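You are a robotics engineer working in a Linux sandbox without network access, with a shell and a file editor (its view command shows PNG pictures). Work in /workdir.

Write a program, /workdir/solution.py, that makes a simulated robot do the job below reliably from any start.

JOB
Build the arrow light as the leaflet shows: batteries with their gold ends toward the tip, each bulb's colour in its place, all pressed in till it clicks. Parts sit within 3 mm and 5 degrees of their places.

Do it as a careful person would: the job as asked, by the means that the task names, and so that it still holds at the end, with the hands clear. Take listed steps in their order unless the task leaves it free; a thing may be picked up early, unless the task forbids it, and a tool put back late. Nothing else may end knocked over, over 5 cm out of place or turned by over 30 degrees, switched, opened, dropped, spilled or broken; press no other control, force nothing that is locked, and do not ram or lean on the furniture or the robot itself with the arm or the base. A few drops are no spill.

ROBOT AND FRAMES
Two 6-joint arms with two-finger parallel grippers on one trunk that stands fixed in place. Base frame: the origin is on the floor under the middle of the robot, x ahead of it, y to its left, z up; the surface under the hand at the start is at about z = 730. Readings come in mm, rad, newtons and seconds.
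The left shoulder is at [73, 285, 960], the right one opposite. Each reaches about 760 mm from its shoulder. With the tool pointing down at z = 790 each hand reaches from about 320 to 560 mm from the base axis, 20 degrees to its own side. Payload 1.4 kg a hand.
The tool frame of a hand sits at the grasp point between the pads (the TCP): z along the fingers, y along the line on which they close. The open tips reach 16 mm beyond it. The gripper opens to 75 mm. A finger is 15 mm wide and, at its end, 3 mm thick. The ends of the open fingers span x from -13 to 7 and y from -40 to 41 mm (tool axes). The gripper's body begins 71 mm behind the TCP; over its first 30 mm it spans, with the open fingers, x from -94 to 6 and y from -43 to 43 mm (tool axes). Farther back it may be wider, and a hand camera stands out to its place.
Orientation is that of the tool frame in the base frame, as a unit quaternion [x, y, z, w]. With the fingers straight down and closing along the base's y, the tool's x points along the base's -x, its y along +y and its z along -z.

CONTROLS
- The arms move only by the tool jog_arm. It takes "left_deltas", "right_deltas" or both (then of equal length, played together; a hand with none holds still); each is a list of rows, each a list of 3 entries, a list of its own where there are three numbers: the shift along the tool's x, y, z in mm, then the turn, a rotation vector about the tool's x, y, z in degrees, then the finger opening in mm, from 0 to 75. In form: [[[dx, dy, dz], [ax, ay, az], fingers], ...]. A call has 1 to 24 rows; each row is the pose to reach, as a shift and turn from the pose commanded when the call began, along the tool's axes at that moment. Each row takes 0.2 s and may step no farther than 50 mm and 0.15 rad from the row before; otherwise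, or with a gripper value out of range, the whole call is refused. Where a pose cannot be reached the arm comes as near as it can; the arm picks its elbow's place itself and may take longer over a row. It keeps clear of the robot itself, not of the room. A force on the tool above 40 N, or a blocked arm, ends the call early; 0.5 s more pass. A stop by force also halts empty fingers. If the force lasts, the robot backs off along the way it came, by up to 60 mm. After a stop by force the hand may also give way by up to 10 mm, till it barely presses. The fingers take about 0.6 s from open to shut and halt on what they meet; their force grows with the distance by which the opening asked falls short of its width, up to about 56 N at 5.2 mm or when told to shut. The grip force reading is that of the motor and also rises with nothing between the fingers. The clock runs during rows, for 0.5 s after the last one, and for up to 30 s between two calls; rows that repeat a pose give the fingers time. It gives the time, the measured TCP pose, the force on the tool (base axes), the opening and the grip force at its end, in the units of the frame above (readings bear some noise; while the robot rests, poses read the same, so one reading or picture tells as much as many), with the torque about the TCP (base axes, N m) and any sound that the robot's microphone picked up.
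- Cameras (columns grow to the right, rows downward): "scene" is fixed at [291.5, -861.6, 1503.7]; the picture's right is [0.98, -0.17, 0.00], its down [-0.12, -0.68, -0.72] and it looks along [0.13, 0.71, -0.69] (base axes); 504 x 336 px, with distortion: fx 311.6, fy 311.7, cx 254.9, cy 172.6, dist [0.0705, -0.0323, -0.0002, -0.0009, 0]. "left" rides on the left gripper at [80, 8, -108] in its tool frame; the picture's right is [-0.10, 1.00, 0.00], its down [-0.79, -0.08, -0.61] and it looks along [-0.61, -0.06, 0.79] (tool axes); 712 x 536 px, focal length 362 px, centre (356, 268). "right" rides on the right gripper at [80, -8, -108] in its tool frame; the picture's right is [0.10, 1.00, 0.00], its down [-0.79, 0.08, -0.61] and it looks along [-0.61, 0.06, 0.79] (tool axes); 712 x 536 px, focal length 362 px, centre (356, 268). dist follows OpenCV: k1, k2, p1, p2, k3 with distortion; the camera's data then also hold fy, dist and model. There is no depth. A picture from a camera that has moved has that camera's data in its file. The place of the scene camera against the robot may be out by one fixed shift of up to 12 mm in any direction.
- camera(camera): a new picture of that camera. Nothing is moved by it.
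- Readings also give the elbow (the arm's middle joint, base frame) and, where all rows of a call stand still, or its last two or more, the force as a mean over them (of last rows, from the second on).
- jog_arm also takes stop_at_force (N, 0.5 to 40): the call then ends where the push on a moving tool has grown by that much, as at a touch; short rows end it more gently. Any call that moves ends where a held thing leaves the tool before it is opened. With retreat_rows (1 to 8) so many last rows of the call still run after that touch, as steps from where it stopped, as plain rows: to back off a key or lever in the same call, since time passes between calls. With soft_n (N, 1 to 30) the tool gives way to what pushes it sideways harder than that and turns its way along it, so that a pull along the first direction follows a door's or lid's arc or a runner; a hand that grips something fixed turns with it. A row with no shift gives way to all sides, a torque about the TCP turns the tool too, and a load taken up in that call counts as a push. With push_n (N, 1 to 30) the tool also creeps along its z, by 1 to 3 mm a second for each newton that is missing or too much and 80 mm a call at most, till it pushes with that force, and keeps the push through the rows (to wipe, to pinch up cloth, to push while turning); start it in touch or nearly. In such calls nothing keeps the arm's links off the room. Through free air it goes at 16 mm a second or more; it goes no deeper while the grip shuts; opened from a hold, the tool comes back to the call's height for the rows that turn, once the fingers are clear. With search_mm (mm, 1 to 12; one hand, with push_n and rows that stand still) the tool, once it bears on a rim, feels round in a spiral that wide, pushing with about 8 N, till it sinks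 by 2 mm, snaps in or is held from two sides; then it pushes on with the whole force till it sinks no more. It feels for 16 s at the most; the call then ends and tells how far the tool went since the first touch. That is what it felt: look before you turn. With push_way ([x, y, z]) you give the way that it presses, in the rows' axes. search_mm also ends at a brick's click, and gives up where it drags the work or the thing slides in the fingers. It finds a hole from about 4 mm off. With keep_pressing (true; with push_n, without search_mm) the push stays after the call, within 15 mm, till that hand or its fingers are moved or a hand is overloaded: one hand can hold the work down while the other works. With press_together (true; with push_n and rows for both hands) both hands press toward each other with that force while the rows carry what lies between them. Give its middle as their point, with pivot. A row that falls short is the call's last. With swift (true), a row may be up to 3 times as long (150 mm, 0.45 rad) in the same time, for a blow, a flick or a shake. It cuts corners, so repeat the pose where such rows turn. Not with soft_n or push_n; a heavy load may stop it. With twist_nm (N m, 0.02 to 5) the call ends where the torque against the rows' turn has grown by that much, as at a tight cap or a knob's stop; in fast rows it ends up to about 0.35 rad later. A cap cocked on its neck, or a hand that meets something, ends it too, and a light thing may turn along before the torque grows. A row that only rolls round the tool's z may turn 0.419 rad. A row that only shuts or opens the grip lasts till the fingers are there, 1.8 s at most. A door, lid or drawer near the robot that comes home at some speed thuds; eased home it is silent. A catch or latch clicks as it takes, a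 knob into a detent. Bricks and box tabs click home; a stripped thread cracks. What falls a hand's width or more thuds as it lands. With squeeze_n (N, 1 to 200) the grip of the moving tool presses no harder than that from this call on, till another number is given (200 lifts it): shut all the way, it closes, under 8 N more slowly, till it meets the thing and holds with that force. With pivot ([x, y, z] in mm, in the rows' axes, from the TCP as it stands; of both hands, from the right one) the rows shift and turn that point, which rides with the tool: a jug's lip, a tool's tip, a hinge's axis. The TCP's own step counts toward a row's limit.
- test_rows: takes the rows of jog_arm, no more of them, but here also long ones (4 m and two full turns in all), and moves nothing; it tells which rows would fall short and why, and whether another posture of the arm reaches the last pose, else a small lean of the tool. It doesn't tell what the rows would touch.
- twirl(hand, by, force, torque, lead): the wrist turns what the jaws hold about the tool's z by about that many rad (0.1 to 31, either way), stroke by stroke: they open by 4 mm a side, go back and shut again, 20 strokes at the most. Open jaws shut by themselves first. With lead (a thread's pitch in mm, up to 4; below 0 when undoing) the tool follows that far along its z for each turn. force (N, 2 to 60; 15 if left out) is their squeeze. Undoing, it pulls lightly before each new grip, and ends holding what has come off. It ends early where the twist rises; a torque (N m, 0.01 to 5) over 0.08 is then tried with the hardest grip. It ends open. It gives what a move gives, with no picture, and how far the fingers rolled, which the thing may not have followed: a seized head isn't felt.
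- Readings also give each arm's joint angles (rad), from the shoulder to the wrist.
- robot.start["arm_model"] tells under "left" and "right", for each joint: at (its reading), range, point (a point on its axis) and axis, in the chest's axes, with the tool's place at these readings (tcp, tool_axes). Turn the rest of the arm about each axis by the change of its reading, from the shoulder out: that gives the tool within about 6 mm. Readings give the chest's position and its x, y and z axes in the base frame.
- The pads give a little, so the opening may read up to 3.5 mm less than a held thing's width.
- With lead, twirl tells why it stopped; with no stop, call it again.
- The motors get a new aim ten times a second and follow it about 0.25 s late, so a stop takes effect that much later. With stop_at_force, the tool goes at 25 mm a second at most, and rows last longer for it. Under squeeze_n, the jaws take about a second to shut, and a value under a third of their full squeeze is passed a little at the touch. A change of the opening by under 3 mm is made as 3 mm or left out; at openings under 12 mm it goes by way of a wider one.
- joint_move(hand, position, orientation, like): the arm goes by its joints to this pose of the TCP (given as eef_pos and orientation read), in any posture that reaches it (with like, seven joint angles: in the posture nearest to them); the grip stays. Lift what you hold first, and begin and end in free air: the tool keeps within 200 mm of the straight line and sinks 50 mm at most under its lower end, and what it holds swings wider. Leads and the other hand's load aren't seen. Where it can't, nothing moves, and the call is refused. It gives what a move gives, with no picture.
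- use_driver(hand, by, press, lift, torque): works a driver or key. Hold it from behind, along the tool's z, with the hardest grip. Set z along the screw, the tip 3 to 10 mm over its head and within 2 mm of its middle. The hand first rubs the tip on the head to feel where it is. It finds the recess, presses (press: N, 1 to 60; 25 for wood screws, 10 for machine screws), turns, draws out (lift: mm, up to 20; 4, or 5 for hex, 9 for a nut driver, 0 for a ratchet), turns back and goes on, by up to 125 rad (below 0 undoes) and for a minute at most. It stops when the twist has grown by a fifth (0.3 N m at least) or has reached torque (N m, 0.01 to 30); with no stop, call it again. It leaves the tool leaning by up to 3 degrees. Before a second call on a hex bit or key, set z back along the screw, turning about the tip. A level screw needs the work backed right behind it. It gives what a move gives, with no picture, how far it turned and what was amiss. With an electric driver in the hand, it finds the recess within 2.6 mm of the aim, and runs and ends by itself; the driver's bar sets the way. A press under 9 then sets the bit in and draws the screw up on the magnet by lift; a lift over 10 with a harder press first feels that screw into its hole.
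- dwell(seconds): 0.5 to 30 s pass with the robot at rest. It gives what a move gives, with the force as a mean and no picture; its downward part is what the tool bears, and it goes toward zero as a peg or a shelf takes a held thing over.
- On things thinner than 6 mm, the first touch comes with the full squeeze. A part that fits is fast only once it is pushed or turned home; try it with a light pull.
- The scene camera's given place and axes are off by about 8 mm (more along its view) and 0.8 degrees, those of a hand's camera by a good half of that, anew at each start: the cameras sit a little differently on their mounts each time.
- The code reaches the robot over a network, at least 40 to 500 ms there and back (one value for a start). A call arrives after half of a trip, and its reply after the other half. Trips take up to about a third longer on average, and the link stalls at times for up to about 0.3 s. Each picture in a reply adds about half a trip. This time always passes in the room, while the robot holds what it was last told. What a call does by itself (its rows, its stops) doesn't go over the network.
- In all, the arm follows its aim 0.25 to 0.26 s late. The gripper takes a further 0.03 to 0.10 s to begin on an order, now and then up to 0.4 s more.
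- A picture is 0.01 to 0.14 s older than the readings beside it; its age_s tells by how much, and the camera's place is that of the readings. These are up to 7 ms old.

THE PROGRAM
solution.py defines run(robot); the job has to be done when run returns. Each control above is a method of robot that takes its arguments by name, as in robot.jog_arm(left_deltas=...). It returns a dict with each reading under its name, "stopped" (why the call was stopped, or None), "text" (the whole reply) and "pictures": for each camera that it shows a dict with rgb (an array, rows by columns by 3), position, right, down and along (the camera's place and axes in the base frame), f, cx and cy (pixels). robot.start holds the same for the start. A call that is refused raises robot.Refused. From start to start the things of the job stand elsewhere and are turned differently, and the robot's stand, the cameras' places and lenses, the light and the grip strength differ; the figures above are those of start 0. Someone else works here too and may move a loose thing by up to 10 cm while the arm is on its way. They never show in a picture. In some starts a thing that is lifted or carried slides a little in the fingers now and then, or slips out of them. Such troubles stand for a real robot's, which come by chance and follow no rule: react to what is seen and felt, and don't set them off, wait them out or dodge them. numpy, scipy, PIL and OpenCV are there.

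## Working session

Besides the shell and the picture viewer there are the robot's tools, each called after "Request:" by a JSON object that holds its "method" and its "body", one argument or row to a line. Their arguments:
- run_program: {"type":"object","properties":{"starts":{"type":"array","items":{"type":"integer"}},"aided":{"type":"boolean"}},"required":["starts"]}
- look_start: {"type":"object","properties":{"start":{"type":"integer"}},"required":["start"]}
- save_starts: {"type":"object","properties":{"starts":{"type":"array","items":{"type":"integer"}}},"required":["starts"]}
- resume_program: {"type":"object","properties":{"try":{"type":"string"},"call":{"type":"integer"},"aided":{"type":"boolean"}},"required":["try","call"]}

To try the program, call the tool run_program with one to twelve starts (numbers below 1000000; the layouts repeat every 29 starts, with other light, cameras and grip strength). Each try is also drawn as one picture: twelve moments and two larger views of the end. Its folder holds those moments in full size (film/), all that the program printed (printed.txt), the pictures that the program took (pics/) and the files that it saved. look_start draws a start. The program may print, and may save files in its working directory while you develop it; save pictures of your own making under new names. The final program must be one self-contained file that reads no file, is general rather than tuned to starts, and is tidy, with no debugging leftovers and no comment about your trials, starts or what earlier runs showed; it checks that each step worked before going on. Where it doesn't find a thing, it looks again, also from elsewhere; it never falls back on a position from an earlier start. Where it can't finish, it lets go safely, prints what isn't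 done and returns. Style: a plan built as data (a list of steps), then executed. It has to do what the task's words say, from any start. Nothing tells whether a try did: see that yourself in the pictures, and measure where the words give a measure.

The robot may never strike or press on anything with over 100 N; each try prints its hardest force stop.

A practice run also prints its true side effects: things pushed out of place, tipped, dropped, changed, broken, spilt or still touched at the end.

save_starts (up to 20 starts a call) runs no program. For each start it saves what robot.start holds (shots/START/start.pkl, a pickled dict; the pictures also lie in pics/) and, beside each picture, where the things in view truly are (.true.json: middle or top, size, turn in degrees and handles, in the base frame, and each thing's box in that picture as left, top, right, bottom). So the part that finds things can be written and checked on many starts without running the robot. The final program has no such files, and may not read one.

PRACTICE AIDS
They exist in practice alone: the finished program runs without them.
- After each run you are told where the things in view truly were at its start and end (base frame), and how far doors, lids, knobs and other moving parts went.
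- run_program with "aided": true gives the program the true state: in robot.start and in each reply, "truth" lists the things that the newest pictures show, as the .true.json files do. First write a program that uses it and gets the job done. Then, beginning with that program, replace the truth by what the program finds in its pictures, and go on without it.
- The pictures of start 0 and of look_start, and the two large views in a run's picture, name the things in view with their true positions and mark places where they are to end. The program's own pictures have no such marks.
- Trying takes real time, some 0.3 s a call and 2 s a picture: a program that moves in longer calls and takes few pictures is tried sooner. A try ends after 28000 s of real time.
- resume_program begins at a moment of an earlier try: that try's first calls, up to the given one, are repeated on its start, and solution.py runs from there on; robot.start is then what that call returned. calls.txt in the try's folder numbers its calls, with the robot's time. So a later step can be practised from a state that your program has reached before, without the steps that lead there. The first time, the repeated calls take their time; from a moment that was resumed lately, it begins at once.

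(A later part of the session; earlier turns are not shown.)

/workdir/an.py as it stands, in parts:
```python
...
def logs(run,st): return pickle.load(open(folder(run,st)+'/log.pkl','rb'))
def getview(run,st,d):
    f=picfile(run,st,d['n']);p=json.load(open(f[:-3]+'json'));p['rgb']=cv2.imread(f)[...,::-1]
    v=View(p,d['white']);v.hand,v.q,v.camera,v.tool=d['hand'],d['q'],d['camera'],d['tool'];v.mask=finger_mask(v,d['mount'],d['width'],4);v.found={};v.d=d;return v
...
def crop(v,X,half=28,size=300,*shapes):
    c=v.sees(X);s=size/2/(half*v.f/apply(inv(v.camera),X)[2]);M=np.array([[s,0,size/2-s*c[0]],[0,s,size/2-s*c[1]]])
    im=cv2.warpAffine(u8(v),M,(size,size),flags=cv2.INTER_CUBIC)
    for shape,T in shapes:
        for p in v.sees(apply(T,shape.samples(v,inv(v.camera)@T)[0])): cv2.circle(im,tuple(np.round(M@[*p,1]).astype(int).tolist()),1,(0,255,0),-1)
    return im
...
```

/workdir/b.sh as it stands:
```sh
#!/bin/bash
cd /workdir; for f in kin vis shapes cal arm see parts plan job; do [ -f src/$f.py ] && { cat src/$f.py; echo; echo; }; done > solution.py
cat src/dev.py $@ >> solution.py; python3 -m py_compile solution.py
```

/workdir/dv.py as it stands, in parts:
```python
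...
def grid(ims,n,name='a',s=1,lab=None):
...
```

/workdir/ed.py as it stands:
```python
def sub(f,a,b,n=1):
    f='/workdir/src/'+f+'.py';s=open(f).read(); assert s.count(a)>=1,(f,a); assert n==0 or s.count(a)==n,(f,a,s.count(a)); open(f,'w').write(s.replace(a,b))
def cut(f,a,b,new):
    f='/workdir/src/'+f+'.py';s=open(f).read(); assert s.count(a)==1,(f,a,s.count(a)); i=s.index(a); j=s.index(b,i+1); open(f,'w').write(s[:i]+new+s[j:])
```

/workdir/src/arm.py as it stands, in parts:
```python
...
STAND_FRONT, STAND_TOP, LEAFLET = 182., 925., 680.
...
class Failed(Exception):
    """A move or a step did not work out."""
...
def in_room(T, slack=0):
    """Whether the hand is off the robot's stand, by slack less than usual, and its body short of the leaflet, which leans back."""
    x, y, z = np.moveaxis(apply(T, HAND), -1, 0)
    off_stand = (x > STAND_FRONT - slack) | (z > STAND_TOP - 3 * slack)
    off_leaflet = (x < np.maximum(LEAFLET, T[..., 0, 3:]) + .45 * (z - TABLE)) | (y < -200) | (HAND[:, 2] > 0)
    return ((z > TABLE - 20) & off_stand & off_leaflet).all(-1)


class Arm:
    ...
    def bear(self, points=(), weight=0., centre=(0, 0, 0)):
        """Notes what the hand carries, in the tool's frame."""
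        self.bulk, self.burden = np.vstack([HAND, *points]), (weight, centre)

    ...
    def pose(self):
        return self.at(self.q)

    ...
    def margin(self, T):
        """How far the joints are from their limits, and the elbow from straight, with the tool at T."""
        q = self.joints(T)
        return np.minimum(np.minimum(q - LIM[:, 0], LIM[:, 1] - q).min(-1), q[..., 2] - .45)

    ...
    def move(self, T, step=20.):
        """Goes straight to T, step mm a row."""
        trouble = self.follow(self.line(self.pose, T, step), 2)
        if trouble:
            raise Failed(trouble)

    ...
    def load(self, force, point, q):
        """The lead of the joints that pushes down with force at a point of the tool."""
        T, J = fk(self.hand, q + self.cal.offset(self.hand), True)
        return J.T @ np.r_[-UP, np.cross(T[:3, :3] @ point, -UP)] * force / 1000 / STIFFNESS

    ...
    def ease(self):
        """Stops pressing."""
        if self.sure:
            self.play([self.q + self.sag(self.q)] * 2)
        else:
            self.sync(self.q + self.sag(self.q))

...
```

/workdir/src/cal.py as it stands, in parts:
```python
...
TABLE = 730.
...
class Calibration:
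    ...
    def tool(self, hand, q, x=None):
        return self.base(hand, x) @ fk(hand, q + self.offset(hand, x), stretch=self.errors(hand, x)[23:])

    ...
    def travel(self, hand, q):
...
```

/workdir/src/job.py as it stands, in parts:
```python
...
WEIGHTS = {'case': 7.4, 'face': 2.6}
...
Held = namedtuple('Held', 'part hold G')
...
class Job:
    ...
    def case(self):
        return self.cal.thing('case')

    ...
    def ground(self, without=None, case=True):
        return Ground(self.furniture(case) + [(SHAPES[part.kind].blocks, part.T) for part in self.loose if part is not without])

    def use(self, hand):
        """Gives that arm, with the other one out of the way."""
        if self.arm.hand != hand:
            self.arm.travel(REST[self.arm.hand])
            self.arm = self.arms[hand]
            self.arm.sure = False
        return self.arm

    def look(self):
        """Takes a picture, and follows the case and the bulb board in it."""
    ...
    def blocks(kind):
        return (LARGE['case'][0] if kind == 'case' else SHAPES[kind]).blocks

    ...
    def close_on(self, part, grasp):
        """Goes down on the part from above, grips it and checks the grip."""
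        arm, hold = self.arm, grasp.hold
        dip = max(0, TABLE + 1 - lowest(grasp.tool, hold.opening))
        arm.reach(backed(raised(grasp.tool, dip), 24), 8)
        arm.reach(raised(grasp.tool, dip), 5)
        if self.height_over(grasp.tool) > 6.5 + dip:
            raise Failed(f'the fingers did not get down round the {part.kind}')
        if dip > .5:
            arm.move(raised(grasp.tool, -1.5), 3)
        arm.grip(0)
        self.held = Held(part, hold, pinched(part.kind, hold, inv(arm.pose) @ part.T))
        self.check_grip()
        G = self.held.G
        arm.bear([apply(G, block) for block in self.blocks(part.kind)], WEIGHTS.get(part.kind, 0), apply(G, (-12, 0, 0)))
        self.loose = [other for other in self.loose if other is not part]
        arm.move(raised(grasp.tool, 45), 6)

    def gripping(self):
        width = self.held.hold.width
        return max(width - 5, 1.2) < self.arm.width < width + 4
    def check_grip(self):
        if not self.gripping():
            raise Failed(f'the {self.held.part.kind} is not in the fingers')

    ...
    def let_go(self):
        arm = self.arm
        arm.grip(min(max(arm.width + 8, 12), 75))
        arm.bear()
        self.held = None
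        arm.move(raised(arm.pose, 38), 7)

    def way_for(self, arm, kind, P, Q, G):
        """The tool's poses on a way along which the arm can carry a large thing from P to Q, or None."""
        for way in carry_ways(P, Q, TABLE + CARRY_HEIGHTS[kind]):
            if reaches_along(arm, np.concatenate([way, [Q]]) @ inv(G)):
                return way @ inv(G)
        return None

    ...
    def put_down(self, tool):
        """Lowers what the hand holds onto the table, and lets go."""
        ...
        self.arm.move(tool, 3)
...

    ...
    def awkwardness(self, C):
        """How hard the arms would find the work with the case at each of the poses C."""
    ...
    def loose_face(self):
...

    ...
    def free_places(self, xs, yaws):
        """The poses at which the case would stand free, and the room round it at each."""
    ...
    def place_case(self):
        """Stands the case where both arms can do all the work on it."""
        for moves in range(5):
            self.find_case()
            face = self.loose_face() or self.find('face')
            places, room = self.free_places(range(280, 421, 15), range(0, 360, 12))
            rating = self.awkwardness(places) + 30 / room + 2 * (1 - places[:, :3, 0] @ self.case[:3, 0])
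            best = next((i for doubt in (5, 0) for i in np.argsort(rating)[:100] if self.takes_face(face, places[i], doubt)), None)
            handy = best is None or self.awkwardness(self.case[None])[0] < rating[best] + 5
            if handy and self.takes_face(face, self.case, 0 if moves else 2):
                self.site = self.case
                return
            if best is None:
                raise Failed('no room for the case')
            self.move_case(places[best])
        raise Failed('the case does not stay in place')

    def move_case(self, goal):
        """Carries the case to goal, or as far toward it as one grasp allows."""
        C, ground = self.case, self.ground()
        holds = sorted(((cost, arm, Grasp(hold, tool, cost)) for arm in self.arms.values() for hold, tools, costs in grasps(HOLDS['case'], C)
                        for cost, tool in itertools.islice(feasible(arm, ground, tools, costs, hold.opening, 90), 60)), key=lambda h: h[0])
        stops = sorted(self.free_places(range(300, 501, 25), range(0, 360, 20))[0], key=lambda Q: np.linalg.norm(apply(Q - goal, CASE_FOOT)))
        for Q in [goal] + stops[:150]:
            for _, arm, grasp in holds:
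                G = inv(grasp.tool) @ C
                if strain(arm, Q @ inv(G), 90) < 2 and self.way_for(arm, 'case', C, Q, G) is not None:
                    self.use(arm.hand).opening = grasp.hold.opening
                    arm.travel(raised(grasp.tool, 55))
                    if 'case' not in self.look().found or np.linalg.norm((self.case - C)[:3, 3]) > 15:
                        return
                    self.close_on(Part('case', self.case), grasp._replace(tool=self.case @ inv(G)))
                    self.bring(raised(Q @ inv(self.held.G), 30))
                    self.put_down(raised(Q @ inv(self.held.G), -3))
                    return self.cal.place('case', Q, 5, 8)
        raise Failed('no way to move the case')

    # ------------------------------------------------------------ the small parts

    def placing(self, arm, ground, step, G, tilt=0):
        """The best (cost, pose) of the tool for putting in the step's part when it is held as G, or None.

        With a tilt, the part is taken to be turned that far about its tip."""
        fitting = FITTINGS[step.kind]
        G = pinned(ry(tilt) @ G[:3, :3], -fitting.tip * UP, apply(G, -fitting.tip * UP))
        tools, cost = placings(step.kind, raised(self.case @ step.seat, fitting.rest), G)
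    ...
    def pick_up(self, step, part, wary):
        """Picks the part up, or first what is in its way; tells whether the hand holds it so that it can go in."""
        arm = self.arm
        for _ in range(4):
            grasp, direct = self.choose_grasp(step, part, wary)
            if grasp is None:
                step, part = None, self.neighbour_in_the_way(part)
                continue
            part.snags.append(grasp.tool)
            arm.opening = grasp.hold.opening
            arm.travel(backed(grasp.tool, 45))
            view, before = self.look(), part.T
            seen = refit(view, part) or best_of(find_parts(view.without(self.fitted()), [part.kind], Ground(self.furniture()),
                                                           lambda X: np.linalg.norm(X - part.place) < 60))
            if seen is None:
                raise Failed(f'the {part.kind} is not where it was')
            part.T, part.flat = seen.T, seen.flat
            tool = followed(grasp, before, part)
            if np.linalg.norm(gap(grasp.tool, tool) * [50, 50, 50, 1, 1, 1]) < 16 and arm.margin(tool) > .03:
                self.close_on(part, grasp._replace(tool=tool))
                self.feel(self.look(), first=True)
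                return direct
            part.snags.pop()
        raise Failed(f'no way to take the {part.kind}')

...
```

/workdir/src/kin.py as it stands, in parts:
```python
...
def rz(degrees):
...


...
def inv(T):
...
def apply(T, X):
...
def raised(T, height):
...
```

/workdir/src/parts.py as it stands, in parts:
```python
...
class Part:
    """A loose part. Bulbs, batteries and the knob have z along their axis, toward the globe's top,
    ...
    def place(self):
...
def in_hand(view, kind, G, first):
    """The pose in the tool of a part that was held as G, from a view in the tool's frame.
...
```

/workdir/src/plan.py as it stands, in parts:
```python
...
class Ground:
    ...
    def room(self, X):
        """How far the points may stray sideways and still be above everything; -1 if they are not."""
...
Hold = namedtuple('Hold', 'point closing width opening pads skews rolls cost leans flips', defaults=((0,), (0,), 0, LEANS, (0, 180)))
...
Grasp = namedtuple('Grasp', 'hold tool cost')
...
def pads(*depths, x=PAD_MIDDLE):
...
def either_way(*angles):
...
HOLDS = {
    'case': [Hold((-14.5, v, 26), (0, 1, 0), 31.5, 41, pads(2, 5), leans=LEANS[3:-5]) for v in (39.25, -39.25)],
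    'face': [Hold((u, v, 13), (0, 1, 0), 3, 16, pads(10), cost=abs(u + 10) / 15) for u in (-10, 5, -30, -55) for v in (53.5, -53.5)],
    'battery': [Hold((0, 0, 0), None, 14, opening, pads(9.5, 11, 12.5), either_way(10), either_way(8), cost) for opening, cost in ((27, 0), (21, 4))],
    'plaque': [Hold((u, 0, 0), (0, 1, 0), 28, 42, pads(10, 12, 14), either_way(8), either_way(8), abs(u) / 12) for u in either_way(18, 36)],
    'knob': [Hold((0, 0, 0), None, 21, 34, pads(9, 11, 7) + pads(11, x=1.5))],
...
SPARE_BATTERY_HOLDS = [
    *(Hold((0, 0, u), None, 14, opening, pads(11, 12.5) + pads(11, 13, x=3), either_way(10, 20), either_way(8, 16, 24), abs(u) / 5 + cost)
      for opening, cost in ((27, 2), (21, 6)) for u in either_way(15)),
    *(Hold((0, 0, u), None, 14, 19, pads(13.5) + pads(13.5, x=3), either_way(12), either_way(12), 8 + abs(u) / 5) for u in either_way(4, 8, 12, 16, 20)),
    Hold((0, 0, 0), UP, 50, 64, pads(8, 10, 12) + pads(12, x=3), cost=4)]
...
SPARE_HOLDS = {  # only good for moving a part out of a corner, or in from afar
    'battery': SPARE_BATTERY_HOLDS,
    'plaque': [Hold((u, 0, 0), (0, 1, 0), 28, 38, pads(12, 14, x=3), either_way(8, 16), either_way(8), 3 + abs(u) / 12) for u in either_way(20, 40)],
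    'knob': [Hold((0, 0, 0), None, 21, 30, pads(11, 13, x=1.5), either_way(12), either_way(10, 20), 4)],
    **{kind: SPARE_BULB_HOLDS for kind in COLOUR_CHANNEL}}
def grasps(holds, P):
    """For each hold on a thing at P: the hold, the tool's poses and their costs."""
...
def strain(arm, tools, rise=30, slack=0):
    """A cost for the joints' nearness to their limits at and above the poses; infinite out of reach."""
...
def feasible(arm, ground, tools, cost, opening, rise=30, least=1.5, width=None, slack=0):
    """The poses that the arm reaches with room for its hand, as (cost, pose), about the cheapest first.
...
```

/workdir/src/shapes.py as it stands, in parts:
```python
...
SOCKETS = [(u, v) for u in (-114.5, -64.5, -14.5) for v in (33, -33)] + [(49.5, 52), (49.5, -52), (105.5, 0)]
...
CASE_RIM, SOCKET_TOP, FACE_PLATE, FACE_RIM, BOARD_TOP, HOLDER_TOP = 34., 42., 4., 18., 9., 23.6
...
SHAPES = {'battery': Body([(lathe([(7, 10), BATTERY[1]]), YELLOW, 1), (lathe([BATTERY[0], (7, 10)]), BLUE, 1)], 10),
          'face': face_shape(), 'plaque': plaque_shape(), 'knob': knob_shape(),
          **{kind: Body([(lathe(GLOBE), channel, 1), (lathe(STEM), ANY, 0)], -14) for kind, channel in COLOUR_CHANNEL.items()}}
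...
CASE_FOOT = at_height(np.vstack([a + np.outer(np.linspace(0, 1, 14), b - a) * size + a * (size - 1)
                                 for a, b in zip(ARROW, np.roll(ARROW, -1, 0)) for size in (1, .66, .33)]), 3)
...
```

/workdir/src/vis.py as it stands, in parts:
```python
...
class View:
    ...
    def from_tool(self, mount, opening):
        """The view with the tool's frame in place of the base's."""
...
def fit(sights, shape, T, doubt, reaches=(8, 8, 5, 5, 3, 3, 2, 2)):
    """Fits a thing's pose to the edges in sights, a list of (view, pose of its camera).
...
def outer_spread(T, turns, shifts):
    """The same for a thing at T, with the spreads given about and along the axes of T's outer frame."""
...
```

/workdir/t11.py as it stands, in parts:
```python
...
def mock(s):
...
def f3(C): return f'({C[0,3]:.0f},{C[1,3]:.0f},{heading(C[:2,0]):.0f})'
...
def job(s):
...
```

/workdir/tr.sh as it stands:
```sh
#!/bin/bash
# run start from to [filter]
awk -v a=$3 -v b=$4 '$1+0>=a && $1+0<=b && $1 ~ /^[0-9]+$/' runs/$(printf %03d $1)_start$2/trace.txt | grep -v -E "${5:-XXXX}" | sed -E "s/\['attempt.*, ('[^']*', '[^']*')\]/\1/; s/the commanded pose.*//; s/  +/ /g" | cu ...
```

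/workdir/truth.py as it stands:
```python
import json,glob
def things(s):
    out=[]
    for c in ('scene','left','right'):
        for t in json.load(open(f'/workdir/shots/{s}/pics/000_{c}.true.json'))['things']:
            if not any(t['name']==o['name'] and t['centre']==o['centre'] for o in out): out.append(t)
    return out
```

```bash
cd /workdir; cat > t62.py <<'E'
exec(open('t11.py').read().split("def job(s)")[0])
j=mock(10);C=pose(rz(-88.5),(631,-59,TABLE));j.cal.place('case',C)
g=j.ground()
for arm in j.arms.values():
  for hold,tools,costs in grasps(HOLDS['case'],C):
    print(arm.hand,hold.point,[ (r,int((arm.margin(raised(tools,r))>.09).sum()),arm.margin(raised(tools,r)).max().round(2)) for r in (0,15,30,50,90)],in_room(tools).sum(),len(list(feasible(arm,g,tools,costs,hold.opening,0))))
E
python3 t62.py
```

```text
left (-14.5, 39.25, 26) [(0, 0, np.float64(-0.21)), (15, 0, np.float64(-0.21)), (30, 0, np.float64(-0.21)), (50, 0, np.float64(-0.21)), (90, 0, np.float64(-0.21))] 0 0
left (-14.5, -39.25, 26) [(0, 0, np.float64(-0.21)), (15, 0, np.float64(-0.21)), (30, 0, np.float64(-0.21)), (50, 0, np.float64(-0.21)), (90, 0, np.float64(-0.21))] 32 0
right (-14.5, 39.25, 26) [(0, 0, np.float64(-0.21)), (15, 0, np.float64(-0.21)), (30, 0, np.float64(-0.21)), (50, 0, np.float64(-0.21)), (90, 0, np.float64(-0.21))] 0 0
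right (-14.5, -39.25, 26) [(0, 0, np.float64(-0.21)), (15, 0, np.float64(-0.21)), (30, 0, np.float64(-0.21)), (50, 0, np.float64(-0.21)), (90, 0, np.float64(-0.21))] 32 0
```

```bash
cd /workdir; grep -l . runs/03[3468]_start*/trace.txt | wc -l; python3 - <<'E'
import glob,re,pickle,numpy as np
# which things were moved by someone else: jumps in the truth of things far from the hand
for f in sorted(glob.glob('/workdir/runs/03[3468]_start*/log.pkl')):
    log,views=pickle.load(open(f,'rb'));last={};out=[]
    for d in views:
        for t in d['truth'] or []:
            n=t['name']
            if any(k in n for k in('light case','teal','board','knob','plaque')):
                c=np.array(t['centre'])
                if n in last and np.linalg.norm(c-last[n][0])>25 and not (d['held'] or last[n][1]) and np.linalg.norm(c-last[n][0])<125: out.append((n,d['n'],last[n][0].tolist(),c.tolist()))
                last[n]=(c,d['held'])
    if out: print(f[14:-8],out)
E
```

```text
48
033_start13 [('arrow light case', 65, [433.0, -44.0, 754.0], [374.0, -1.0, 754.0])]
033_start17 [('arrow light case', 67, [415.0, 78.0, 754.0], [369.0, 18.0, 754.0])]
033_start19 [('arrow light case', 46, [458.0, -17.0, 754.0], [524.0, -86.0, 754.0]), ('arrow light case', 68, [524.0, -86.0, 754.0], [414.0, -41.0, 754.0])]
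033_start20 [('arrow light case', 64, [451.0, 9.0, 754.0], [368.0, 18.0, 754.0])]
033_start23 [('arrow light case', 62, [462.0, 93.0, 754.0], [422.0, 65.0, 754.0]), ('arrow light case', 85, [422.0, 65.0, 754.0], [372.0, 19.0, 754.0])]
033_start6 [('arrow light case', 64, [462.0, -81.0, 754.0], [367.0, -4.0, 754.0])]
034_start11 [('arrow light case', 69, [501.0, -8.0, 754.0], [383.0, -37.0, 754.0])]
034_start15 [('arrow light case', 68, [492.0, -15.0, 754.0], [380.0, -16.0, 754.0])]
034_start16 [('arrow light case', 86, [445.0, 0.0, 754.0], [371.0, -24.0, 754.0])]
034_start22 [('arrow light case', 69, [462.0, -9.0, 754.0], [356.0, -39.0, 754.0])]
034_start5 [('arrow light case', 47, [445.0, 3.0, 754.0], [371.0, 5.0, 754.0])]
034_start8 [('arrow light case', 63, [413.0, -64.0, 754.0], [383.0, -106.0, 754.0])]
034_start9 [('arrow light case', 65, [474.0, -51.0, 754.0], [371.0, -3.0, 754.0])]
036_start31 [('arrow light case', 69, [477.0, 39.0, 754.0], [371.0, -4.0, 754.0])]
036_start34 [('arrow light case', 65, [445.0, 3.0, 754.0], [385.0, -21.0, 754.0])]
036_start38 [('arrow light case', 64, [474.0, -51.0, 754.0], [372.0, -4.0, 754.0])]
036_start45 [('arrow light case', 67, [450.0, -10.0, 754.0], [369.0, -16.0, 754.0])]
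036_start51 [('arrow light case', 69, [462.0, -9.0, 754.0], [360.0, -61.0, 754.0])]
036_start53 [('arrow light case', 65, [463.0, -56.0, 754.0], [414.0, -83.0, 754.0])]
036_start54 [('arrow light case', 63, [452.0, -113.0, 754.0], [375.0, -57.0, 754.0])]
038_start60 [('arrow light case', 70, [477.0, 39.0, 754.0], [368.0, 2.0, 754.0])]
038_start63 [('arrow light case', 68, [445.0, 3.0, 754.0], [382.0, -17.0, 754.0]), ('arrow light case', 348, [382.0, -17.0, 754.0], [349.0, -61.0, 754.0])]
038_start64 [('arrow light case', 63, [462.0, -81.0, 754.0], [368.0, -6.0, 754.0])]
038_start67 [('arrow light case', 64, [474.0, -51.0, 754.0], [371.0, -5.0, 754.0])]
038_start68 [('arrow light case', 46, [556.0, -63.0, 754.0], [631.0, -61.0, 754.0])]
```

```bash
cd /workdir; cat > t62.py <<'E'
exec(open('t11.py').read().split("def job(s)")[0])
def job(a):
    s,seed,what=a
    j=mock(s);rng=np.random.default_rng(seed*100+s)
    while True:
        r=rng.uniform(60,100);an=rng.uniform(0,6.28);d=pose(p=(r*np.cos(an),r*np.sin(an),0))
        if what=='case':
            C=d@j.case@pose(rz(rng.normal(0,5)));F=apply(C,CASE_FOOT)
            if j.ground(case=False).room(F)>=3 and F[:,0].max()<740: j.cal.place('case',C);break
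        else:
            f=j.loose_face();f.T=d@f.T;C=f.T;break
    out=f'{s} {f3(C)}'
    j.find_case=lambda:None;j.look=lambda:V;j.log=[]
    for a in j.arms.values(): a.travel=lambda T:None;a.move=lambda T,s:None;a.reach=lambda T,s:None;a.grip=lambda o:None
    def close_on(part,g): j.held=Held(part,g.hold,inv(g.tool)@part.T);j.log.append(j.arm.hand[0])
    j.close_on=close_on;j.grip_on=close_on
    def bring(tool): j.log.append(f3(tool@j.held.G))
    j.bring=bring;j.put_down=lambda t:setattr(j,'held',None);j.let_go=lambda:(j.log.append('drag'),setattr(j,'held',None))
    try: j.place_case()
    except Failed as e: out+=' FAIL '+str(e)
    return out+' '+' '.join(j.log)+f' awk {j.awkwardness(j.case[None])[0]:.0f}'
if __name__=='__main__':
    cv2.setNumThreads(1)
    R=Pool(2).map(job,[(s,k,sys.argv[1]) for k in range(int(sys.argv[2])) for s in range(29)],1)
    print(len(R),sum('FAIL' in r for r in R));print('\n'.join(r for r in R if 'FAIL' in r or 'drag' in r or int(r.split()[-1])>12))
E
sed -i '1i import sys' t62.py; timeout 570 python3 t62.py case 4
```

```text
116 6
1 (578,-39,-88) FAIL no way to move the case  awk 1040
14 (627,-1,-83) FAIL no way to move the case  awk 1040
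14 (621,-15,-86) FAIL no way to move the case  awk 1040
10 (634,-85,-85) FAIL no way to move the case  awk 1040
14 (576,-44,-83) FAIL no way to move the case  awk 1040
28 (565,-13,-89) FAIL no way to move the case  awk 1040
```

```bash
cd /workdir; timeout 570 python3 t62.py face 2
```

```text
58 0
```

```bash
cd /workdir; cat > e47.py <<'E'
exec(open('ed.py').read())
cut('job','    def move_case(self, goal):','    # ------------------------------------------------------------ the small parts','''    def case_grasps(self, holds, rise):
        """The (arm, grasp) with which the case can be held in these ways, the best first."""
        ground = self.ground()
        options = [(arm, Grasp(hold, tool, cost)) for arm in self.arms.values() for hold, tools, costs in grasps(holds, self.case)
                   for cost, tool in itertools.islice(feasible(arm, ground, tools, costs, hold.opening, rise), 60)]
        return sorted(options, key=lambda option: option[1].cost)

    def grip_case(self, arm, grasp):
        """Grips the case, if it still stands where it did; tells whether it does."""
        C = self.case
        self.use(arm.hand).opening = grasp.hold.opening
        arm.travel(raised(grasp.tool, 55))
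        if 'case' in self.look().found and np.linalg.norm((self.case - C)[:3, 3]) < 15:
            self.close_on(Part('case', self.case), grasp._replace(tool=self.case @ inv(C) @ grasp.tool))
        return self.held is not None

    def move_case(self, goal):
        """Carries the case to goal, or as far toward it as one grasp allows."""
        C, options = self.case, self.case_grasps(HOLDS['case'], 90)
        stops = sorted(self.free_places(range(300, 501, 25), range(0, 360, 20))[0], key=lambda Q: np.linalg.norm(apply(Q - goal, CASE_FOOT)))
        for Q, (arm, grasp) in itertools.product([goal] + stops[:150], options):
            G = inv(grasp.tool) @ C
            if strain(arm, Q @ inv(G), 90) < 2 and self.way_for(arm, 'case', C, Q, G) is not None:
                if self.grip_case(arm, grasp):
                    self.lift()
                    self.bring(raised(Q @ inv(self.held.G), 30))
                    self.put_down(raised(Q @ inv(self.held.G), -3))
                    self.cal.place('case', Q, 5, 8)
                return
        self.drag_case()

    def drag_case(self):
        """Draws the case nearer by a socket, which the hands reach from farther away than they can lift it."""
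        ground, options = self.ground(case=False), self.case_grasps(SPARE_HOLDS['case'], 55)
        for length, swing, (arm, grasp) in itertools.product((100, 70, 40), either_way(25, 50), options[:40]):
            way = pose(p=np.outer(np.linspace(0, -length, 6)[1:], rz(swing)[:, 0]))
            feet = np.vstack(apply(way @ self.case, CASE_FOOT))
            if feet[:, 0].min() > STAND_FRONT and ground.room(feet) >= 3 and np.isfinite(strain(arm, way @ grasp.tool)).all():
                if self.grip_case(arm, grasp):
                    self.cal.place('case', way[-1] @ self.case, 10, 15)
                    try:
                        arm.move(way[-1] @ arm.pose, 5)
                    finally:
                        arm.ease()
                        self.let_go()
                return
        raise Failed('no way to move the case')

''')
sub('job','''        self.check_grip()
        G = self.held.G
        arm.bear([apply(G, block) for block in self.blocks(part.kind)], WEIGHTS.get(part.kind, 0), apply(G, (-12, 0, 0)))
        self.loose = [other for other in self.loose if other is not part]
        arm.move(raised(grasp.tool, 45), 6)
''','''        self.check_grip()

    def lift(self):
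        arm, (part, _, G) = self.arm, self.held
        arm.bear([apply(G, block) for block in self.blocks(part.kind)], WEIGHTS.get(part.kind, 0), apply(G, (-12, 0, 0)))
        self.loose = [other for other in self.loose if other is not part]
        arm.move(raised(arm.pose, 45), 6)
''')
sub('job','''                self.close_on(part, grasp._replace(tool=tool))
''','''                self.close_on(part, grasp._replace(tool=tool))
                self.lift()
''')
sub('job','for moves in range(5):','for moves in range(7):')
sub('plan','''    'battery': SPARE_BATTERY_HOLDS,
''','''    'case': [Hold((u, v, SOCKET_TOP - 5), None, 19, 29, pads(7, 9, 11), cost=abs(u + 14.5) / 15) for u, v in SOCKETS],
    'battery': SPARE_BATTERY_HOLDS,
''')
E
python3 e47.py; ./b.sh; cat src/cal.py | sed -n 60,135p; sed -i 's/j.close_on=close_on;j.grip_on=close_on/j.close_on=close_on;j.lift=lambda:None/; s/a.grip=lambda o:None/a.ease=lambda:None/' t62.py; cat >> t62.py <<'E'
E
python3 - <<'E'
import re
s=open('/workdir/t62.py').read()
s=s.replace("[(s,k,sys.argv[1]) for k in range(int(sys.argv[2])) for s in range(29)]","[(s,k,sys.argv[1]) for k in range(int(sys.argv[2])) for s in (eval(sys.argv[3]) if sys.argv[3:] else range(29))]")
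open('/workdir/t62.py','w').write(s)
E
timeout 570 python3 t62.py case 12 1,10,14,28,26
```

```text
    def base(self, hand, x=None):
        """The readings are about right in place for a hand straight ahead, whatever the offsets and the tilt."""
        errors = self.errors(hand, x)
        return pinned(rotm([*errors[21:23], 0]), self.ahead[hand], self.ahead[hand] + errors[18:21] - self.lever[hand] @ errors[:6])

    def mount(self, hand, x=None):
        return nudge(MOUNT[hand], self.errors(hand, x)[12:18])

    def tool(self, hand, q, x=None):
        return self.base(hand, x) @ fk(hand, q + self.offset(hand, x), stretch=self.errors(hand, x)[23:])

    def joints(self, hand, T):
        """The joint readings that put the tool at T."""
        return ik(hand, inv(self.base(hand)) @ T, self.errors(hand)[23:]) - self.offset(hand)

    def camera(self, hand, q, x=None):
        return self.tool(hand, q, x) @ self.mount(hand, x)

    def thing(self, name, x=None):
        x, i = self.x if x is None else x, self.at[name]
        return pose(rotm([0, 0, x[i]]), [x[i + 1], x[i + 2], self.height[name]])

    def place(self, name, T, turn=10., shift=30.):
        """Starts a thing's estimate anew."""
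        s = slice(self.at[name], self.at[name] + 3)
        self.height[name] = T[2, 3]
        self.x[s] = np.arctan2(T[1, 0], T[0, 0]), T[0, 3], T[1, 3]
        self.P[s], self.P[:, s] = 0, 0
        self.P[s, s] = np.diag([np.radians(turn), shift, shift]) ** 2

    def loosen(self, name, turn, shift):
        """Allows that the thing was nudged."""
        s = slice(self.at[name], self.at[name] + 3)
        self.P[s, s] += np.diag([np.radians(turn), shift, shift]) ** 2

    def travel(self, hand, q):
        s = slice(self.at[hand] + 6, self.at[hand] + 12)
        keep = .95 * np.exp(-np.linalg.norm(q - self.last.get(hand, q)) / .7)
        self.last[hand] = q
        self.x[s] *= keep
        self.P[s] *= keep
        self.P[:, s] *= keep
        self.P[s, s] += np.diag(self.SLACK ** 2) * (1 - keep ** 2)

    def linear(self, model, hand, name, x):
        T, J = model(x), np.zeros((6, self.SIZE))
        used = list(range(self.at[hand], self.at[hand] + self.ARM)) + (list(range(self.at[name], self.at[name] + 3)) if name else [])
        for i in used:
            J[:, i] = gap(T, model(x + 1e-5 * np.eye(self.SIZE)[i])) / 1e-5
        return T, J

    def learn(self, model, hand, name, seen, told, gate=np.inf):
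        """Takes in that model(x) was seen as seen, with the inverse covariance told."""
        noise = np.linalg.inv(told + spread(30, 200)) * 4 + np.linalg.inv(spread(.03, .1))
        x = self.x
        for _ in range(3):
            T, J = self.linear(model, hand, name, x)
            miss = gap(T, seen) + J @ (x - self.x)
            S = J @ self.P @ J.T + noise
            gain = np.linalg.solve(S, J @ self.P).T
            x = self.x + gain @ miss
        surprise = miss @ np.linalg.solve(S, miss)
        if surprise > gate:
            return False
        self.x, self.P = x, self.P - gain @ S @ gain.T
        self.P = (self.P + self.P.T) / 2
        return True

    def sighting(self, hand, q, name):
        return lambda x: inv(self.camera(hand, q, x)) @ self.thing(name, x)

    def doubt(self, hand, q, T, turn, shift):
        """The inverse covariance with which a camera expects a thing that lies flat somewhere near T."""
        J = self.linear(lambda x: inv(self.camera(hand, q, x)) @ T, hand, None, self.x)[1]
        return np.linalg.inv(J @ self.P @ J.T + np.linalg.inv(spread([.1, .1, turn], [shift, shift, .3])))
60 0
1 (578,-39,-88) r drag r (370,-0,-48) awk 1
14 (627,-1,-83) l drag r (370,20,-36) awk 1
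14 (621,-15,-86) r drag l (370,20,-36) awk 1
10 (634,-85,-85) r drag r (370,0,-48) awk 1
14 (576,-44,-83) r drag l (370,20,-36) awk 1
28 (565,-13,-89) l drag l (370,0,-36) awk 1
10 (600,-20,-101) l drag r (370,0,-48) awk 1
28 (598,14,-88) l drag l (370,0,-36) awk 1
14 (576,-41,-86) r drag l (370,20,-36) awk 1
1 (594,-12,-87) r drag r (370,0,-48) awk 1
10 (623,-56,-89) r drag r (370,0,-48) awk 1
1 (594,-42,-87) r drag r (370,-0,-48) awk 1
10 (615,-26,-97) r drag r (370,-0,-48) awk 1
14 (626,16,-82) l drag r (370,20,-36) awk 1
28 (593,7,-85) l drag l (370,0,-36) awk 1
14 (616,12,-94) l drag l (370,20,-36) awk 1
28 (583,-7,-94) l drag l (370,0,-36) awk 1
1 (583,-49,-92) r drag r (370,-0,-48) awk 1
14 (585,-30,-89) r drag l (370,20,-36) awk 1
1 (585,-6,-95) l drag l (370,-0,-48) awk 1
1 (587,27,-95) l drag r (370,-0,-48) awk 1
14 (565,-23,-88) l drag l (370,20,-36) awk 1
28 (575,-31,-90) r drag l (370,0,-36) awk 1
```

```bash
cd /workdir; python3 t59.py 38 58 "battery in" 38 59 "battery at" 38 62 "battery at" 38 67 "battery in" 38 63 "battery in" 38 66 "battery at" | cut -c1-170
```

```text
['38', '58', 'battery in']
   113   244 close_on right battery [ 382.5 -377.4  742.1] ax[ [ 382.4 -377.4  753.3] lean-10 roll0 yaw25 cost 4
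   122   260 FAILED the battery cannot go in as it is held ['a 
   140   295 close_on right battery [ 277.9 -250.7  736.7] ax[ [ 277.7 -249.7  747.9] lean-5 roll0 yaw-80 cost 2
151 miss [ 6.4 -1.1  7.7] felt 7.2 turn [ 0.  -6.  -0.5] err [-0.2 -0.3  1.7]  G [-0.5  7.1] 
157 miss [1.8 0.5 3.5] felt 1.6 turn [ 0.  -0.9  0.4] err [0.9 0.2 3.4]  G [0.8 5.5] 
['38', '59', 'battery at']
   69   175 close_on right battery [ 471.8 -216.2  746.1] ax[ [ 471.7 -216.1  758.8] lean-10 roll0 yaw124 cost
   81   198 FAILED the battery cannot go in as it is held ['a 
   100   243 close_on right battery [ 269.7 -282.3  735.7] ax[ [ 269.6 -283.3  746.8] lean-5 roll0 yaw81 cost 2.
111 miss [-2.6  1.3  2.9] felt 4.8 turn [-0.1 -0.2  0.4] err [-3.1 -0.7 -0.1]  G [-0.8  9. ] 
   144   328 FAILED the battery at the tail does not click ['a 
   154   351 close_on right battery [304.1  64.2 755. ] ax[0.6 [304.   64.4 767.7] lean-10 roll0 yaw132 cost 11.
164 miss [-1.2  3.3  7.4] felt 6.8 turn [ 0.   1.6 -0.4] err [1.1 0.1 2.4]  G [4.  8.4] 
166 miss [-0.1 -0.   7.2] felt 9.3 turn [0.  2.  0.2] err [1.2 0.3 2.2]  G [4.  8.2] 
169 miss [ 1.3 -0.2  2.3] felt 3.8 turn [-0.1  1.9  0. ] err [1.3 0.  2.3]  G [4.  8.1] 
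['38', '62', 'battery at']
   70   161 close_on right battery [ 475.9 -344.9  746. ] ax[ [ 493.4 -341.   757. ] lean0 roll0 yaw21 cost 10.
   90   195 close_on right battery [ 279.8 -290.6  736.9] ax[ [ 279.8 -290.6  748. ] lean-10 roll0 yaw-41 cost
   100   211 FAILED the battery cannot go in as it is held ['a 
   121   250 close_on right battery [ 279.9 -290.5  735.8] ax[ [ 280.1 -289.4  746.9] lean-5 roll0 yaw-100 cost
133 miss [-0.2  1.3  0.6] felt 1.2 turn [-0.  -0.6  0.2] err [-1.1  0.5  0.6]  G [-0.5  9.6] 
['38', '67', 'battery in']
   124   270 close_on right battery [ 595.9 -438.1  746.5] ax[ [ 590.6 -435.   757.5] lean20 roll0 yaw-30 cost 2
   147   318 close_on right battery [ 276.  -292.2  735.7] ax[ [ 276.2 -291.2  746.8] lean-5 roll0 yaw-101 cost
159 miss [2.2 3.4 6.3] felt 7.5 turn [ 0.  0. -0.] err [ 0.4 -0.4  0.3]  G [-1.   9.8] 
162 miss [-4.1  0.1  3.5] felt 2.3 turn [-0.1 -7.9 -0.8] err [-3.7  0.4  3.7]  G [3.4 7. ] 
164 miss [1.1 0.5 9.5] felt 9.2 turn [ 0.  -8.2 -0.5] err [-3.9 -0.5  3.4]  G [3.4 6.9] 
   165   353 FAILED the battery cannot go in as it is held ['a 
   183   386 close_on right battery [ 280.  -296.2  735.5] ax[ [ 280.2 -295.2  746.6] lean-5 roll0 yaw-100 cost
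194 miss [-4.   0.3  3. ] felt 0.3 turn [ 0.  -7.9 -0.7] err [-3.8 -0.8  3. ]  G [2.5 7.4] 
['38', '63', 'battery in']
   155   323 close_on right battery [ 541.8 -321.1  749.2] ax[ [ 539.  -318.3  760.7] lean5 roll-12 yaw-4 cost 6
   178   369 close_on right battery [ 280.9 -252.7  736. ] ax[ [ 280.1 -252.1  747.1] lean-5 roll0 yaw-33 cost 2
189 miss [-1.8 -1.6  7.8] felt 9.0 turn [ 0.   0.7 -0.4] err [ 0.1 -0.1 -0.2]  G [-2.7  9.3] 
191 miss [-6.1 -0.7  9.9] felt 8.9 turn [ 0.  -7.7  0.3] err [-4.6 -0.2  1.9]  G [1.8 7.3] 
196 miss [-1.   3.2 10.6] felt 11.6 turn [-0.  -4.8 -0.3] err [-4.  -0.2  2.5]  G [1.8 7.1] 
198 miss [5.8 1.9 8.2] felt 12.0 turn [-0.1  4.   0.6] err [ 0.1 -0.4  0.2]  G [-2.3  8.7] 
203 miss [ 1.5 -0.2  6.5] felt 7.0 turn [ 0.  -0.6 -0.2] err [-0.1  0.3  0.5]  G [-2.3  8.8] 
   233   462 FAILED the battery in the middle does not click [ 
   243   480 close_on right battery [392.3 -49.5 754.1] ax[-0. [393.4 -52.7 767. ] lean28 roll0 yaw110 cost 9.3
   264   517 close_on right battery [ 282.  -208.6  735.5] ax[ [ 281.8 -209.6  746.7] lean-5 roll0 yaw81 cost 2.
275 miss [-3.2 -0.4  1.6] felt 0.9 turn [  0.  -10.6   0.2] err [-3.  -0.5  1.6]  G [2.5 8.7] 
280 miss [4.7 1.1 9.1] felt 12.1 turn [0.  6.8 1.3] err [ 0.4  0.4 -1. ]  G [-1.1 10.1] 
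282 miss [-1.5 -0.7  4.5] felt 5.4 turn [0.  7.8 0. ] err [ 0.1 -0.1 -0.5]  G [-1.1  9.9] 
285 miss [ 0.3 -0.4  0. ] felt 1.0 turn [ 0.   6.9 -0.1] err [ 0.6 -0.4  0. ]  G [-1.1  9.7] 
['38', '66', 'battery at']
   67   158 close_on right battery [ 507.8 -340.2  746.1] ax[ [ 504.8 -341.1  758.4] lean5 roll0 yaw17 cost 4.6
80 miss [1.5 1.4 7. ] felt 8.9 turn [0.  0.4 0.1] err [-0.2  0.6  1. ]  G [-3.8  9.4] 
82 miss [1.3 0.5 6.9] felt 9.3 turn [ 0.   0.  -0.1] err [-0.4 -0.1  0.9]  G [-3.8  9.5] 
84 miss [1.5 2.7 7. ] felt 8.2 turn [0.  0.  0.2] err [-0.3 -0.1  0.9]  G [-3.8  9.3] 
86 miss [ 0.8 -2.   6.6] felt 9.0 turn [ 0.  -0.6  0.4] err [-0.3  0.6  0.6]  G [-3.8  9.6] 
88 miss [-1.1  0.5  3.8] felt 5.7 turn [ 0.  -1.4  0.2] err [-0.6 -0.   0.8]  G [-3.8  9.7] 
92 miss [-1.3 -1.1  3.3] felt 6.0 turn [-0. -1. -1.] err [-0.6  0.5  0.4]  G [-3.8  9.9] S
100 miss [-1.4 -0.9  4.6] felt 4.8 turn [0.  0.4 0.1] err [-0.7  0.6  0.5]  G [-3.9  9.5] 
103 miss [-0.5  0.7  1.4] felt 1.5 turn [-0.  -0.2  0. ] err [-0.1 -0.   0.4]  G [-3.9  9.5] 
```

```bash
cd /workdir; python3 t59.py 38 62 face 38 63 face 38 60 face 38 58 face | cut -c1-170
```

```text
['38', '62', 'face']
   226   420 close_on left face [460.3 248.3 751.9] ax[-0.09, [514.7 255.4 774.6] lean0 roll0 yaw-95 cost 1.3 h
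248 miss [1.8 0.4 9.3] felt 10.3 turn [-0.4  0.3  0.2] err [-0.2 -0.2  0.2] -0.2 G [-12.9  23.2] 
250 miss [-0.8  1.6  8.9] felt 10.5 turn [-0.5  0.2 -0.1] err [-0.1 -0.5  0.8] -0.4 G [-12.9  23.2] 
252 miss [-1.4 -1.6  9.2] felt 10.9 turn [-0.7  0.5 -0.2] err [-0.5  0.6  0.3] -0.4 G [-13.1  23.3] 
254 miss [-0.6 -0.7  8.9] felt 9.7 turn [-0.7  0.2 -0.2] err [0.1 0.1 0.9] -0.4 G [-13.1  23.4] 
256 miss [-0.1  1.8  9. ] felt 9.7 turn [-0.7  0.2 -0.2] err [-0.1  0.4  1. ] -0.4 G [-13.   23.3] 
260 miss [-4.8 -4.8 10.9] felt 9.4 turn [-1.7 -0.1  1.2] err [-0.2  1.   0.9] -0.2 G [-13.   23.4] S
273 miss [ 2.1 -3.6  8.5] felt 10.0 turn [-0.6  0.   0.1] err [-0.5  0.9 -0.5] -0.2 G [-13.   23.2] 
275 miss [1.8 0.1 9.5] felt 10.3 turn [-0.8  0.3  0.2] err [-0.4 -0.4  0.4] -0.1 G [-12.9  23.2] 
277 miss [ 1.1 -1.3  9.2] felt 10.7 turn [-0.6  0.1  0.2] err [-0.2  0.2  0.2] -0.2 G [-13.   23.2] 
279 miss [-1.1 -0.2  9.5] felt 9.6 turn [-1.   0.5  0. ] err [-0.3  0.6  0.4] -0.3 G [-13.1  23.3] 
281 miss [-1.5 -0.8  9.4] felt 11.0 turn [-0.9  0.4 -0.2] err [0.1 0.8 0.4] -0.4 G [-13.1  23.3] 
285 miss [0.5 0.3 0.3] felt 1.5 turn [-0.1  0.6 -0.1] err [-0.2 -0.3  0.5] -0.2 G [-13.4  23.3] S
['38', '63', 'face']
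   316   608 close_on left face [526.3 301.5 750.6] ax[-0.08, [473.5 312.9 773.3] lean5 roll-0 yaw85 cost 1.4 h
   321   617 FAILED stopped in row 6 (left hand): the held thi ; the commanded pose is now the measured one ['att
   331   650 close_on left case [382.5 -17.4 730. ] ax[-0.31, [349.  -41.3 757.8] lean5 roll0 yaw-72 cost 2.0 h
   357   710 close_on left face [531.1 304.2 750.6] ax[-0.07, [478.4 318.1 773.8] lean-10 roll0 yaw-94 cost 1.6
379 miss [-0.6 -1.7  8.6] felt 7.9 turn [ 0.2  0.1 -0.3] err [-0.5 -0.3  0.5] 0.3 G [-19.2  20.7] 
381 miss [ 1.5 -0.1  8.5] felt 10.1 turn [-0.1  0.2  0.1] err [-0.6 -0.7  0.5] -0.3 G [-19.   20.7] 
383 miss [0.3 2.3 8.3] felt 9.6 turn [ 0.   0.1 -0.1] err [-0.5  0.2  0.3] -0.5 G [-19.1  20.8] 
385 miss [-0.9  1.2  9. ] felt 10.1 turn [0.2 0.5 0.1] err [-1.  -0.2  0.9] -0.2 G [-19.1  21. ] 
387 miss [-0.7 -3.6  8.7] felt 9.7 turn [0.1 0.1 0.1] err [ 0.1 -0.1  0.7] -0.3 G [-19.2  20.6] 
391 miss [-4.2 -3.7  8.6] felt 9.8 turn [0.2 0.2 1. ] err [-0.5 -0.3  0.8] -0.4 G [-19.2  18.3] S
404 miss [2.2 1.2 8.2] felt 7.9 turn [-0.1  0.  -0.1] err [-0.8 -0.   0. ] -0.5 G [-19.4  19.9] 
406 miss [1.  1.  8.4] felt 9.1 turn [0.  0.3 0.2] err [-0.5 -0.3  0.3] -0.3 G [-19.5  20. ] 
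408 miss [-0.1 -1.5  9.2] felt 8.8 turn [0.1 0.2 0.1] err [0.  0.  1.1] -0.3 G [-19.5  19.7] 
410 miss [-0.4 -1.5  8.7] felt 10.1 turn [ 0.2  0.1 -0. ] err [-0.4  0.   0.7] -0.4 G [-19.5  19.7] 
413 miss [-0.3  0.4  1. ] felt 1.9 turn [ 0.   0.  -0.2] err [-1.  -0.2  1.2] -0.3 G [-19.5  19.9] 
['38', '60', 'face']
   189   350 close_on left face [493.6 373.4 750.7] ax[0.12, - [439.1 378.7 773.8] lean0 roll0 yaw-83 cost 1.3 h
208 miss [0.5 2.  9.6] felt 9.7 turn [0.4 0.2 0.2] err [0.3 0.6 0.5] -0.5 G [-14.   21.4] 
210 miss [0.6 1.7 9.5] felt 10.1 turn [0.4 0.2 0.2] err [0.5 0.2 0.5] -0.5 G [-14.   21.4] 
212 miss [-0.8 -1.2  9.1] felt 9.9 turn [0.6 0.2 0.3] err [0.2 0.8 1.1] -0.5 G [-14.   21.3] 
214 miss [-0.4 -1.2  9. ] felt 10.5 turn [0.6 0.3 0.2] err [-0.1  0.1  1.1] -0.5 G [-14.   21.3] 
216 miss [ 0.4 -1.6  9.2] felt 9.8 turn [0.5 0.2 0.1] err [0.1 0.5 0.2] -0.6 G [-13.9  21.3] 
220 miss [-0.6 -0.9  9.9] felt 7.9 turn [3.4 0.8 0.2] err [0.6 0.4 1. ] -0.5 G [-13.6  21.2] S
234 miss [ 0.8 -0.2  2.5] felt 1.1 turn [ 0.3 -0.4  0.1] err [0.1 0.6 0.3] -0.5 G [-13.6  21.9] 
['38', '58', 'face']
   184   375 close_on left face [524.9 246.9 750.7] ax[0.05, - [471.1 252.5 773.8] lean0 roll-0 yaw93 cost 1.3 h
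204 miss [2.  0.2 8.8] felt 8.7 turn [ 0.1  0.1 -0. ] err [-0.2 -0.4  0.8] 0.2 G [ 8.4 27. ] 
206 miss [-1.9  1.3  8.3] felt 10.0 turn [0.1 0.2 0.1] err [-1.1 -0.8  0.5] 0.2 G [ 8.5 26.8] 
208 miss [-0.9 -0.1  8.8] felt 9.7 turn [ 0.6  0.2 -0.1] err [-1.  -0.2  0.8] -0.0 G [ 8.5 26.9] 
210 miss [-1.1 -0.8  8.4] felt 9.7 turn [0.9 0.2 0.1] err [-0.8  0.1  0.7] -0.7 G [ 8.6 26.8] 
212 miss [-1.   0.   8.8] felt 13.7 turn [1.  0.1 0.2] err [-0.  -0.5 -0.1] -0.6 G [ 8.6 29.7] 
215 miss [-0.   0.9  0.9] felt 2.0 turn [0.  0.1 0. ] err [-0.2 -0.2  0.9] 0.1 G [ 8.4 31.2] S
```

```bash
cd /workdir; ./tr.sh 38 58 113 122 'reach|height' | cut -c1-170;./tr.sh 38 59 69 81 'reach|height' | cut -c1-170; ./tr.sh 38 62 90 100 'reach|height' | cut -c1-170; cat > t63.py <<'E'
exec(open('an.py').read())
ims=[]
for st,n in eval(sys.argv[1]):
    L=logs(38,st)[1];i=[d['n'] for d in L].index(n);d=L[i];v=getview(38,st,d);w=v.from_tool(d['mount'],d['width']);k,G=d['held']
    G2=in_hand(w,k,G,False)
    print(st,n,[round(fit([(w,w.camera)],SHAPES[k],g,outer_spread(g,[2,3,2],[.15,.7,1.5]),(10,8,6,5,4,3,2,2))[i],2) for g in (G,G2) for i in (1,2)],G[:3,3],G2[:3,3],G[2,2].round(2),G2[2,2].round(2))
    ims+=[crop(w,G[:3,3],40,300),crop(w,G[:3,3],40,300,(SHAPES[k],G)),crop(w,G[:3,3],40,300,(SHAPES[k],G2))]
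grid(ims,6)
E
python3 t63.py "[(67,162),(67,194),(63,191),(63,275),(59,111),(58,151)]"; cat dv.py
```

```text
 113 244 look r ['board'] 
 113 244 close_on right battery [ 382.5 -377.4 742.1] ax[-0.91, -0.42, -0.06] flat=False s46 err[-0.5 0.6 0.1] tool [ 382.4 -377.4 753.3] lean-10 roll0 yaw25 cost 4.8 hol
 118 254 close_on width 13.5 G [-2.3 0. 12.5] z[0.97, -0.0, 0.23] x[-0.23, 0.01, 0.97]
 119 254 look r ['board'] 
 119 254 feel w13.5 [-2. -0. 13.] z[0.96, 0.0, 0.27] x[-0.27, 0.0, 0.96] err[-1.6 0.3 1.2]
 122 260 look r ['case'] (423.4,-59.2,-167.6) err[5.4 5.8 0. ] dyaw0.4
 122 260 feel w13.5 [-2. 0.1 10.7] z[0.95, -0.01, 0.32] x[-0.32, 0.0, 0.95] err[7.1 6.1 1.3]
 122 260 FAILED the battery cannot go in as it is held 'put_in:2279', 'line_up:2227'
 122 260 recover held True width 13.5
 69 175 look r ['board'] 
 69 175 close_on right battery [ 471.8 -216.2 746.1] ax[0.55, -0.83, 0.12] flat=False s44 err[-1.2 1.8 0.1] tool [ 471.7 -216.1 758.8] lean-10 roll0 yaw124 cost 3.3 hold 
 75 188 close_on width 13.2 G [-2. 0. 13.5] z[1.0, -0.0, 0.06] x[-0.06, -0.03, 1.0]
 76 188 look r ['board'] 
 76 188 feel w13.2 [-1.9 0.2 14.6] z[0.99, 0.0, 0.12] x[-0.12, -0.03, 0.99] err[-1.8 2. -0.6]
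 79 195 look r ['case'] (366.8,-5.9,-48.5) err[-1.2 1.1 0. ] dyaw0.5
 79 195 feel w13.2 [-1.8 0.2 9.7] z[0.95, 0.0, 0.32] x[-0.31, -0.03, 0.95] err[-3. 3.1 2.2]
 81 198 look r ['case'] (366.7,-5.9,-48.5) err[-1.3 1.1 0. ] dyaw0.5
 81 198 feel w13.2 [-1.8 0.4 9.2] z[0.93, 0.0, 0.36] x[-0.36, -0.03, 0.93] err[-2.7 2.5 2.6]
 81 198 FAILED the battery cannot go in as it is held 'put_in:2279', 'line_up:2227'
 81 198 recover held True width 13.2
 90 195 look r [] 
 90 195 close_on right battery [ 279.8 -290.6 736.9] ax[0.76, -0.65, -0.0] flat=True s39 err[-3.2 1.4 -0.1] tool [ 279.8 -290.6 748. ] lean-10 roll0 yaw-41 cost 2.5 hold 
 95 204 close_on width 13.3 G [-3. 0. 10.8] z[-0.99, 0.0, -0.17] x[-0.17, 0.0, 0.99]
 96 204 look r ['case'] (355.1,-64.9,47.7) err[-0.9 2.1 0. ] dyaw-0.3
 96 204 feel w13.3 [-2.5 0.1 10.1] z[-0.99, -0.0, -0.14] x[-0.14, 0.01, 0.99] err[-3.5 1.7 -0.2]
 100 211 look r ['case'] (355.1,-64.9,47.7) err[-0.9 2.1 0. ] dyaw-0.3
 100 211 feel w13.3 [-2.6 0.1 9. ] z[-0.99, 0.0, -0.1] x[-0.1, 0.0, 0.99] err[-1.8 2. 0.9]
 100 211 FAILED the battery cannot go in as it is held 'put_in:2279', 'line_up:2227'
 100 211 recover held True width 13.3
67 162 [np.float64(0.68), 34, np.float64(0.82), 47] [-0.95 -0.1   9.78] [ 3.43 -0.38  6.99] -0.06 -0.2
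67 194 [np.float64(0.61), 30, np.float64(0.82), 46] [-1.77 -0.01 10.11] [ 2.48 -0.42  7.39] -0.05 -0.19
63 191 [np.float64(0.7), 37, np.float64(0.83), 48] [-2.68 -0.15  9.3 ] [ 1.77 -0.19  7.25] -0.05 -0.2
63 275 [np.float64(0.67), 37, np.float64(0.79), 48] [-0.93 -0.16  9.8 ] [ 2.54 -0.31  8.69] -0.05 -0.24
59 111 [np.float64(0.71), 41, np.float64(0.72), 42] [-0.8   0.45  8.86] [-0.81  0.35  8.98] 0.28 0.27
58 151 [np.float64(0.74), 39, np.float64(0.74), 39] [-0.41 -0.28  8.28] [-0.53 -0.25  7.06] 0.01 -0.08
import sys; sys.path.insert(0,'/workdir/src')
import pickle,cv2,numpy as np,glob
np.set_printoptions(precision=2,suppress=True,linewidth=180)
def load(run,st='*'):
    return pickle.load(open(glob.glob(f'/workdir/runs/{run:03d}_start{st}/log.pkl')[0],'rb'))
def pic(L,i,cam=None):
    P=L[i][2]['pictures']; cam=cam or list(P)[0]; p=dict(P[cam]); p['rgb']=cv2.imdecode(p['rgb'],1); p['cam']=cam; return p
def pics(L): return [i for i,l in enumerate(L) if l[0]=='camera']
def grid(ims,n,name='a',s=1,lab=None):
    ims=[cv2.resize(np.ascontiguousarray(i[...,::-1]),None,fx=s,fy=s,interpolation=cv2.INTER_CUBIC if s>=1 else cv2.INTER_AREA) for i in ims]
    H=max(i.shape[0] for i in ims);W=max(i.shape[1] for i in ims)
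    ims=[np.pad(i,((0,H-i.shape[0]),(0,W-i.shape[1]),(0,0))) for i in ims]
    if lab:
        for i,l in zip(ims,lab): cv2.putText(i,str(l),(4,16),0,.55,(255,0,255),2)
    while len(ims)%n: ims.append(ims[0]*0)
    cv2.imwrite(f'/workdir/v/{name}.png',np.vstack([np.hstack(ims[i:i+n]) for i in range(0,len(ims),n)]))
```

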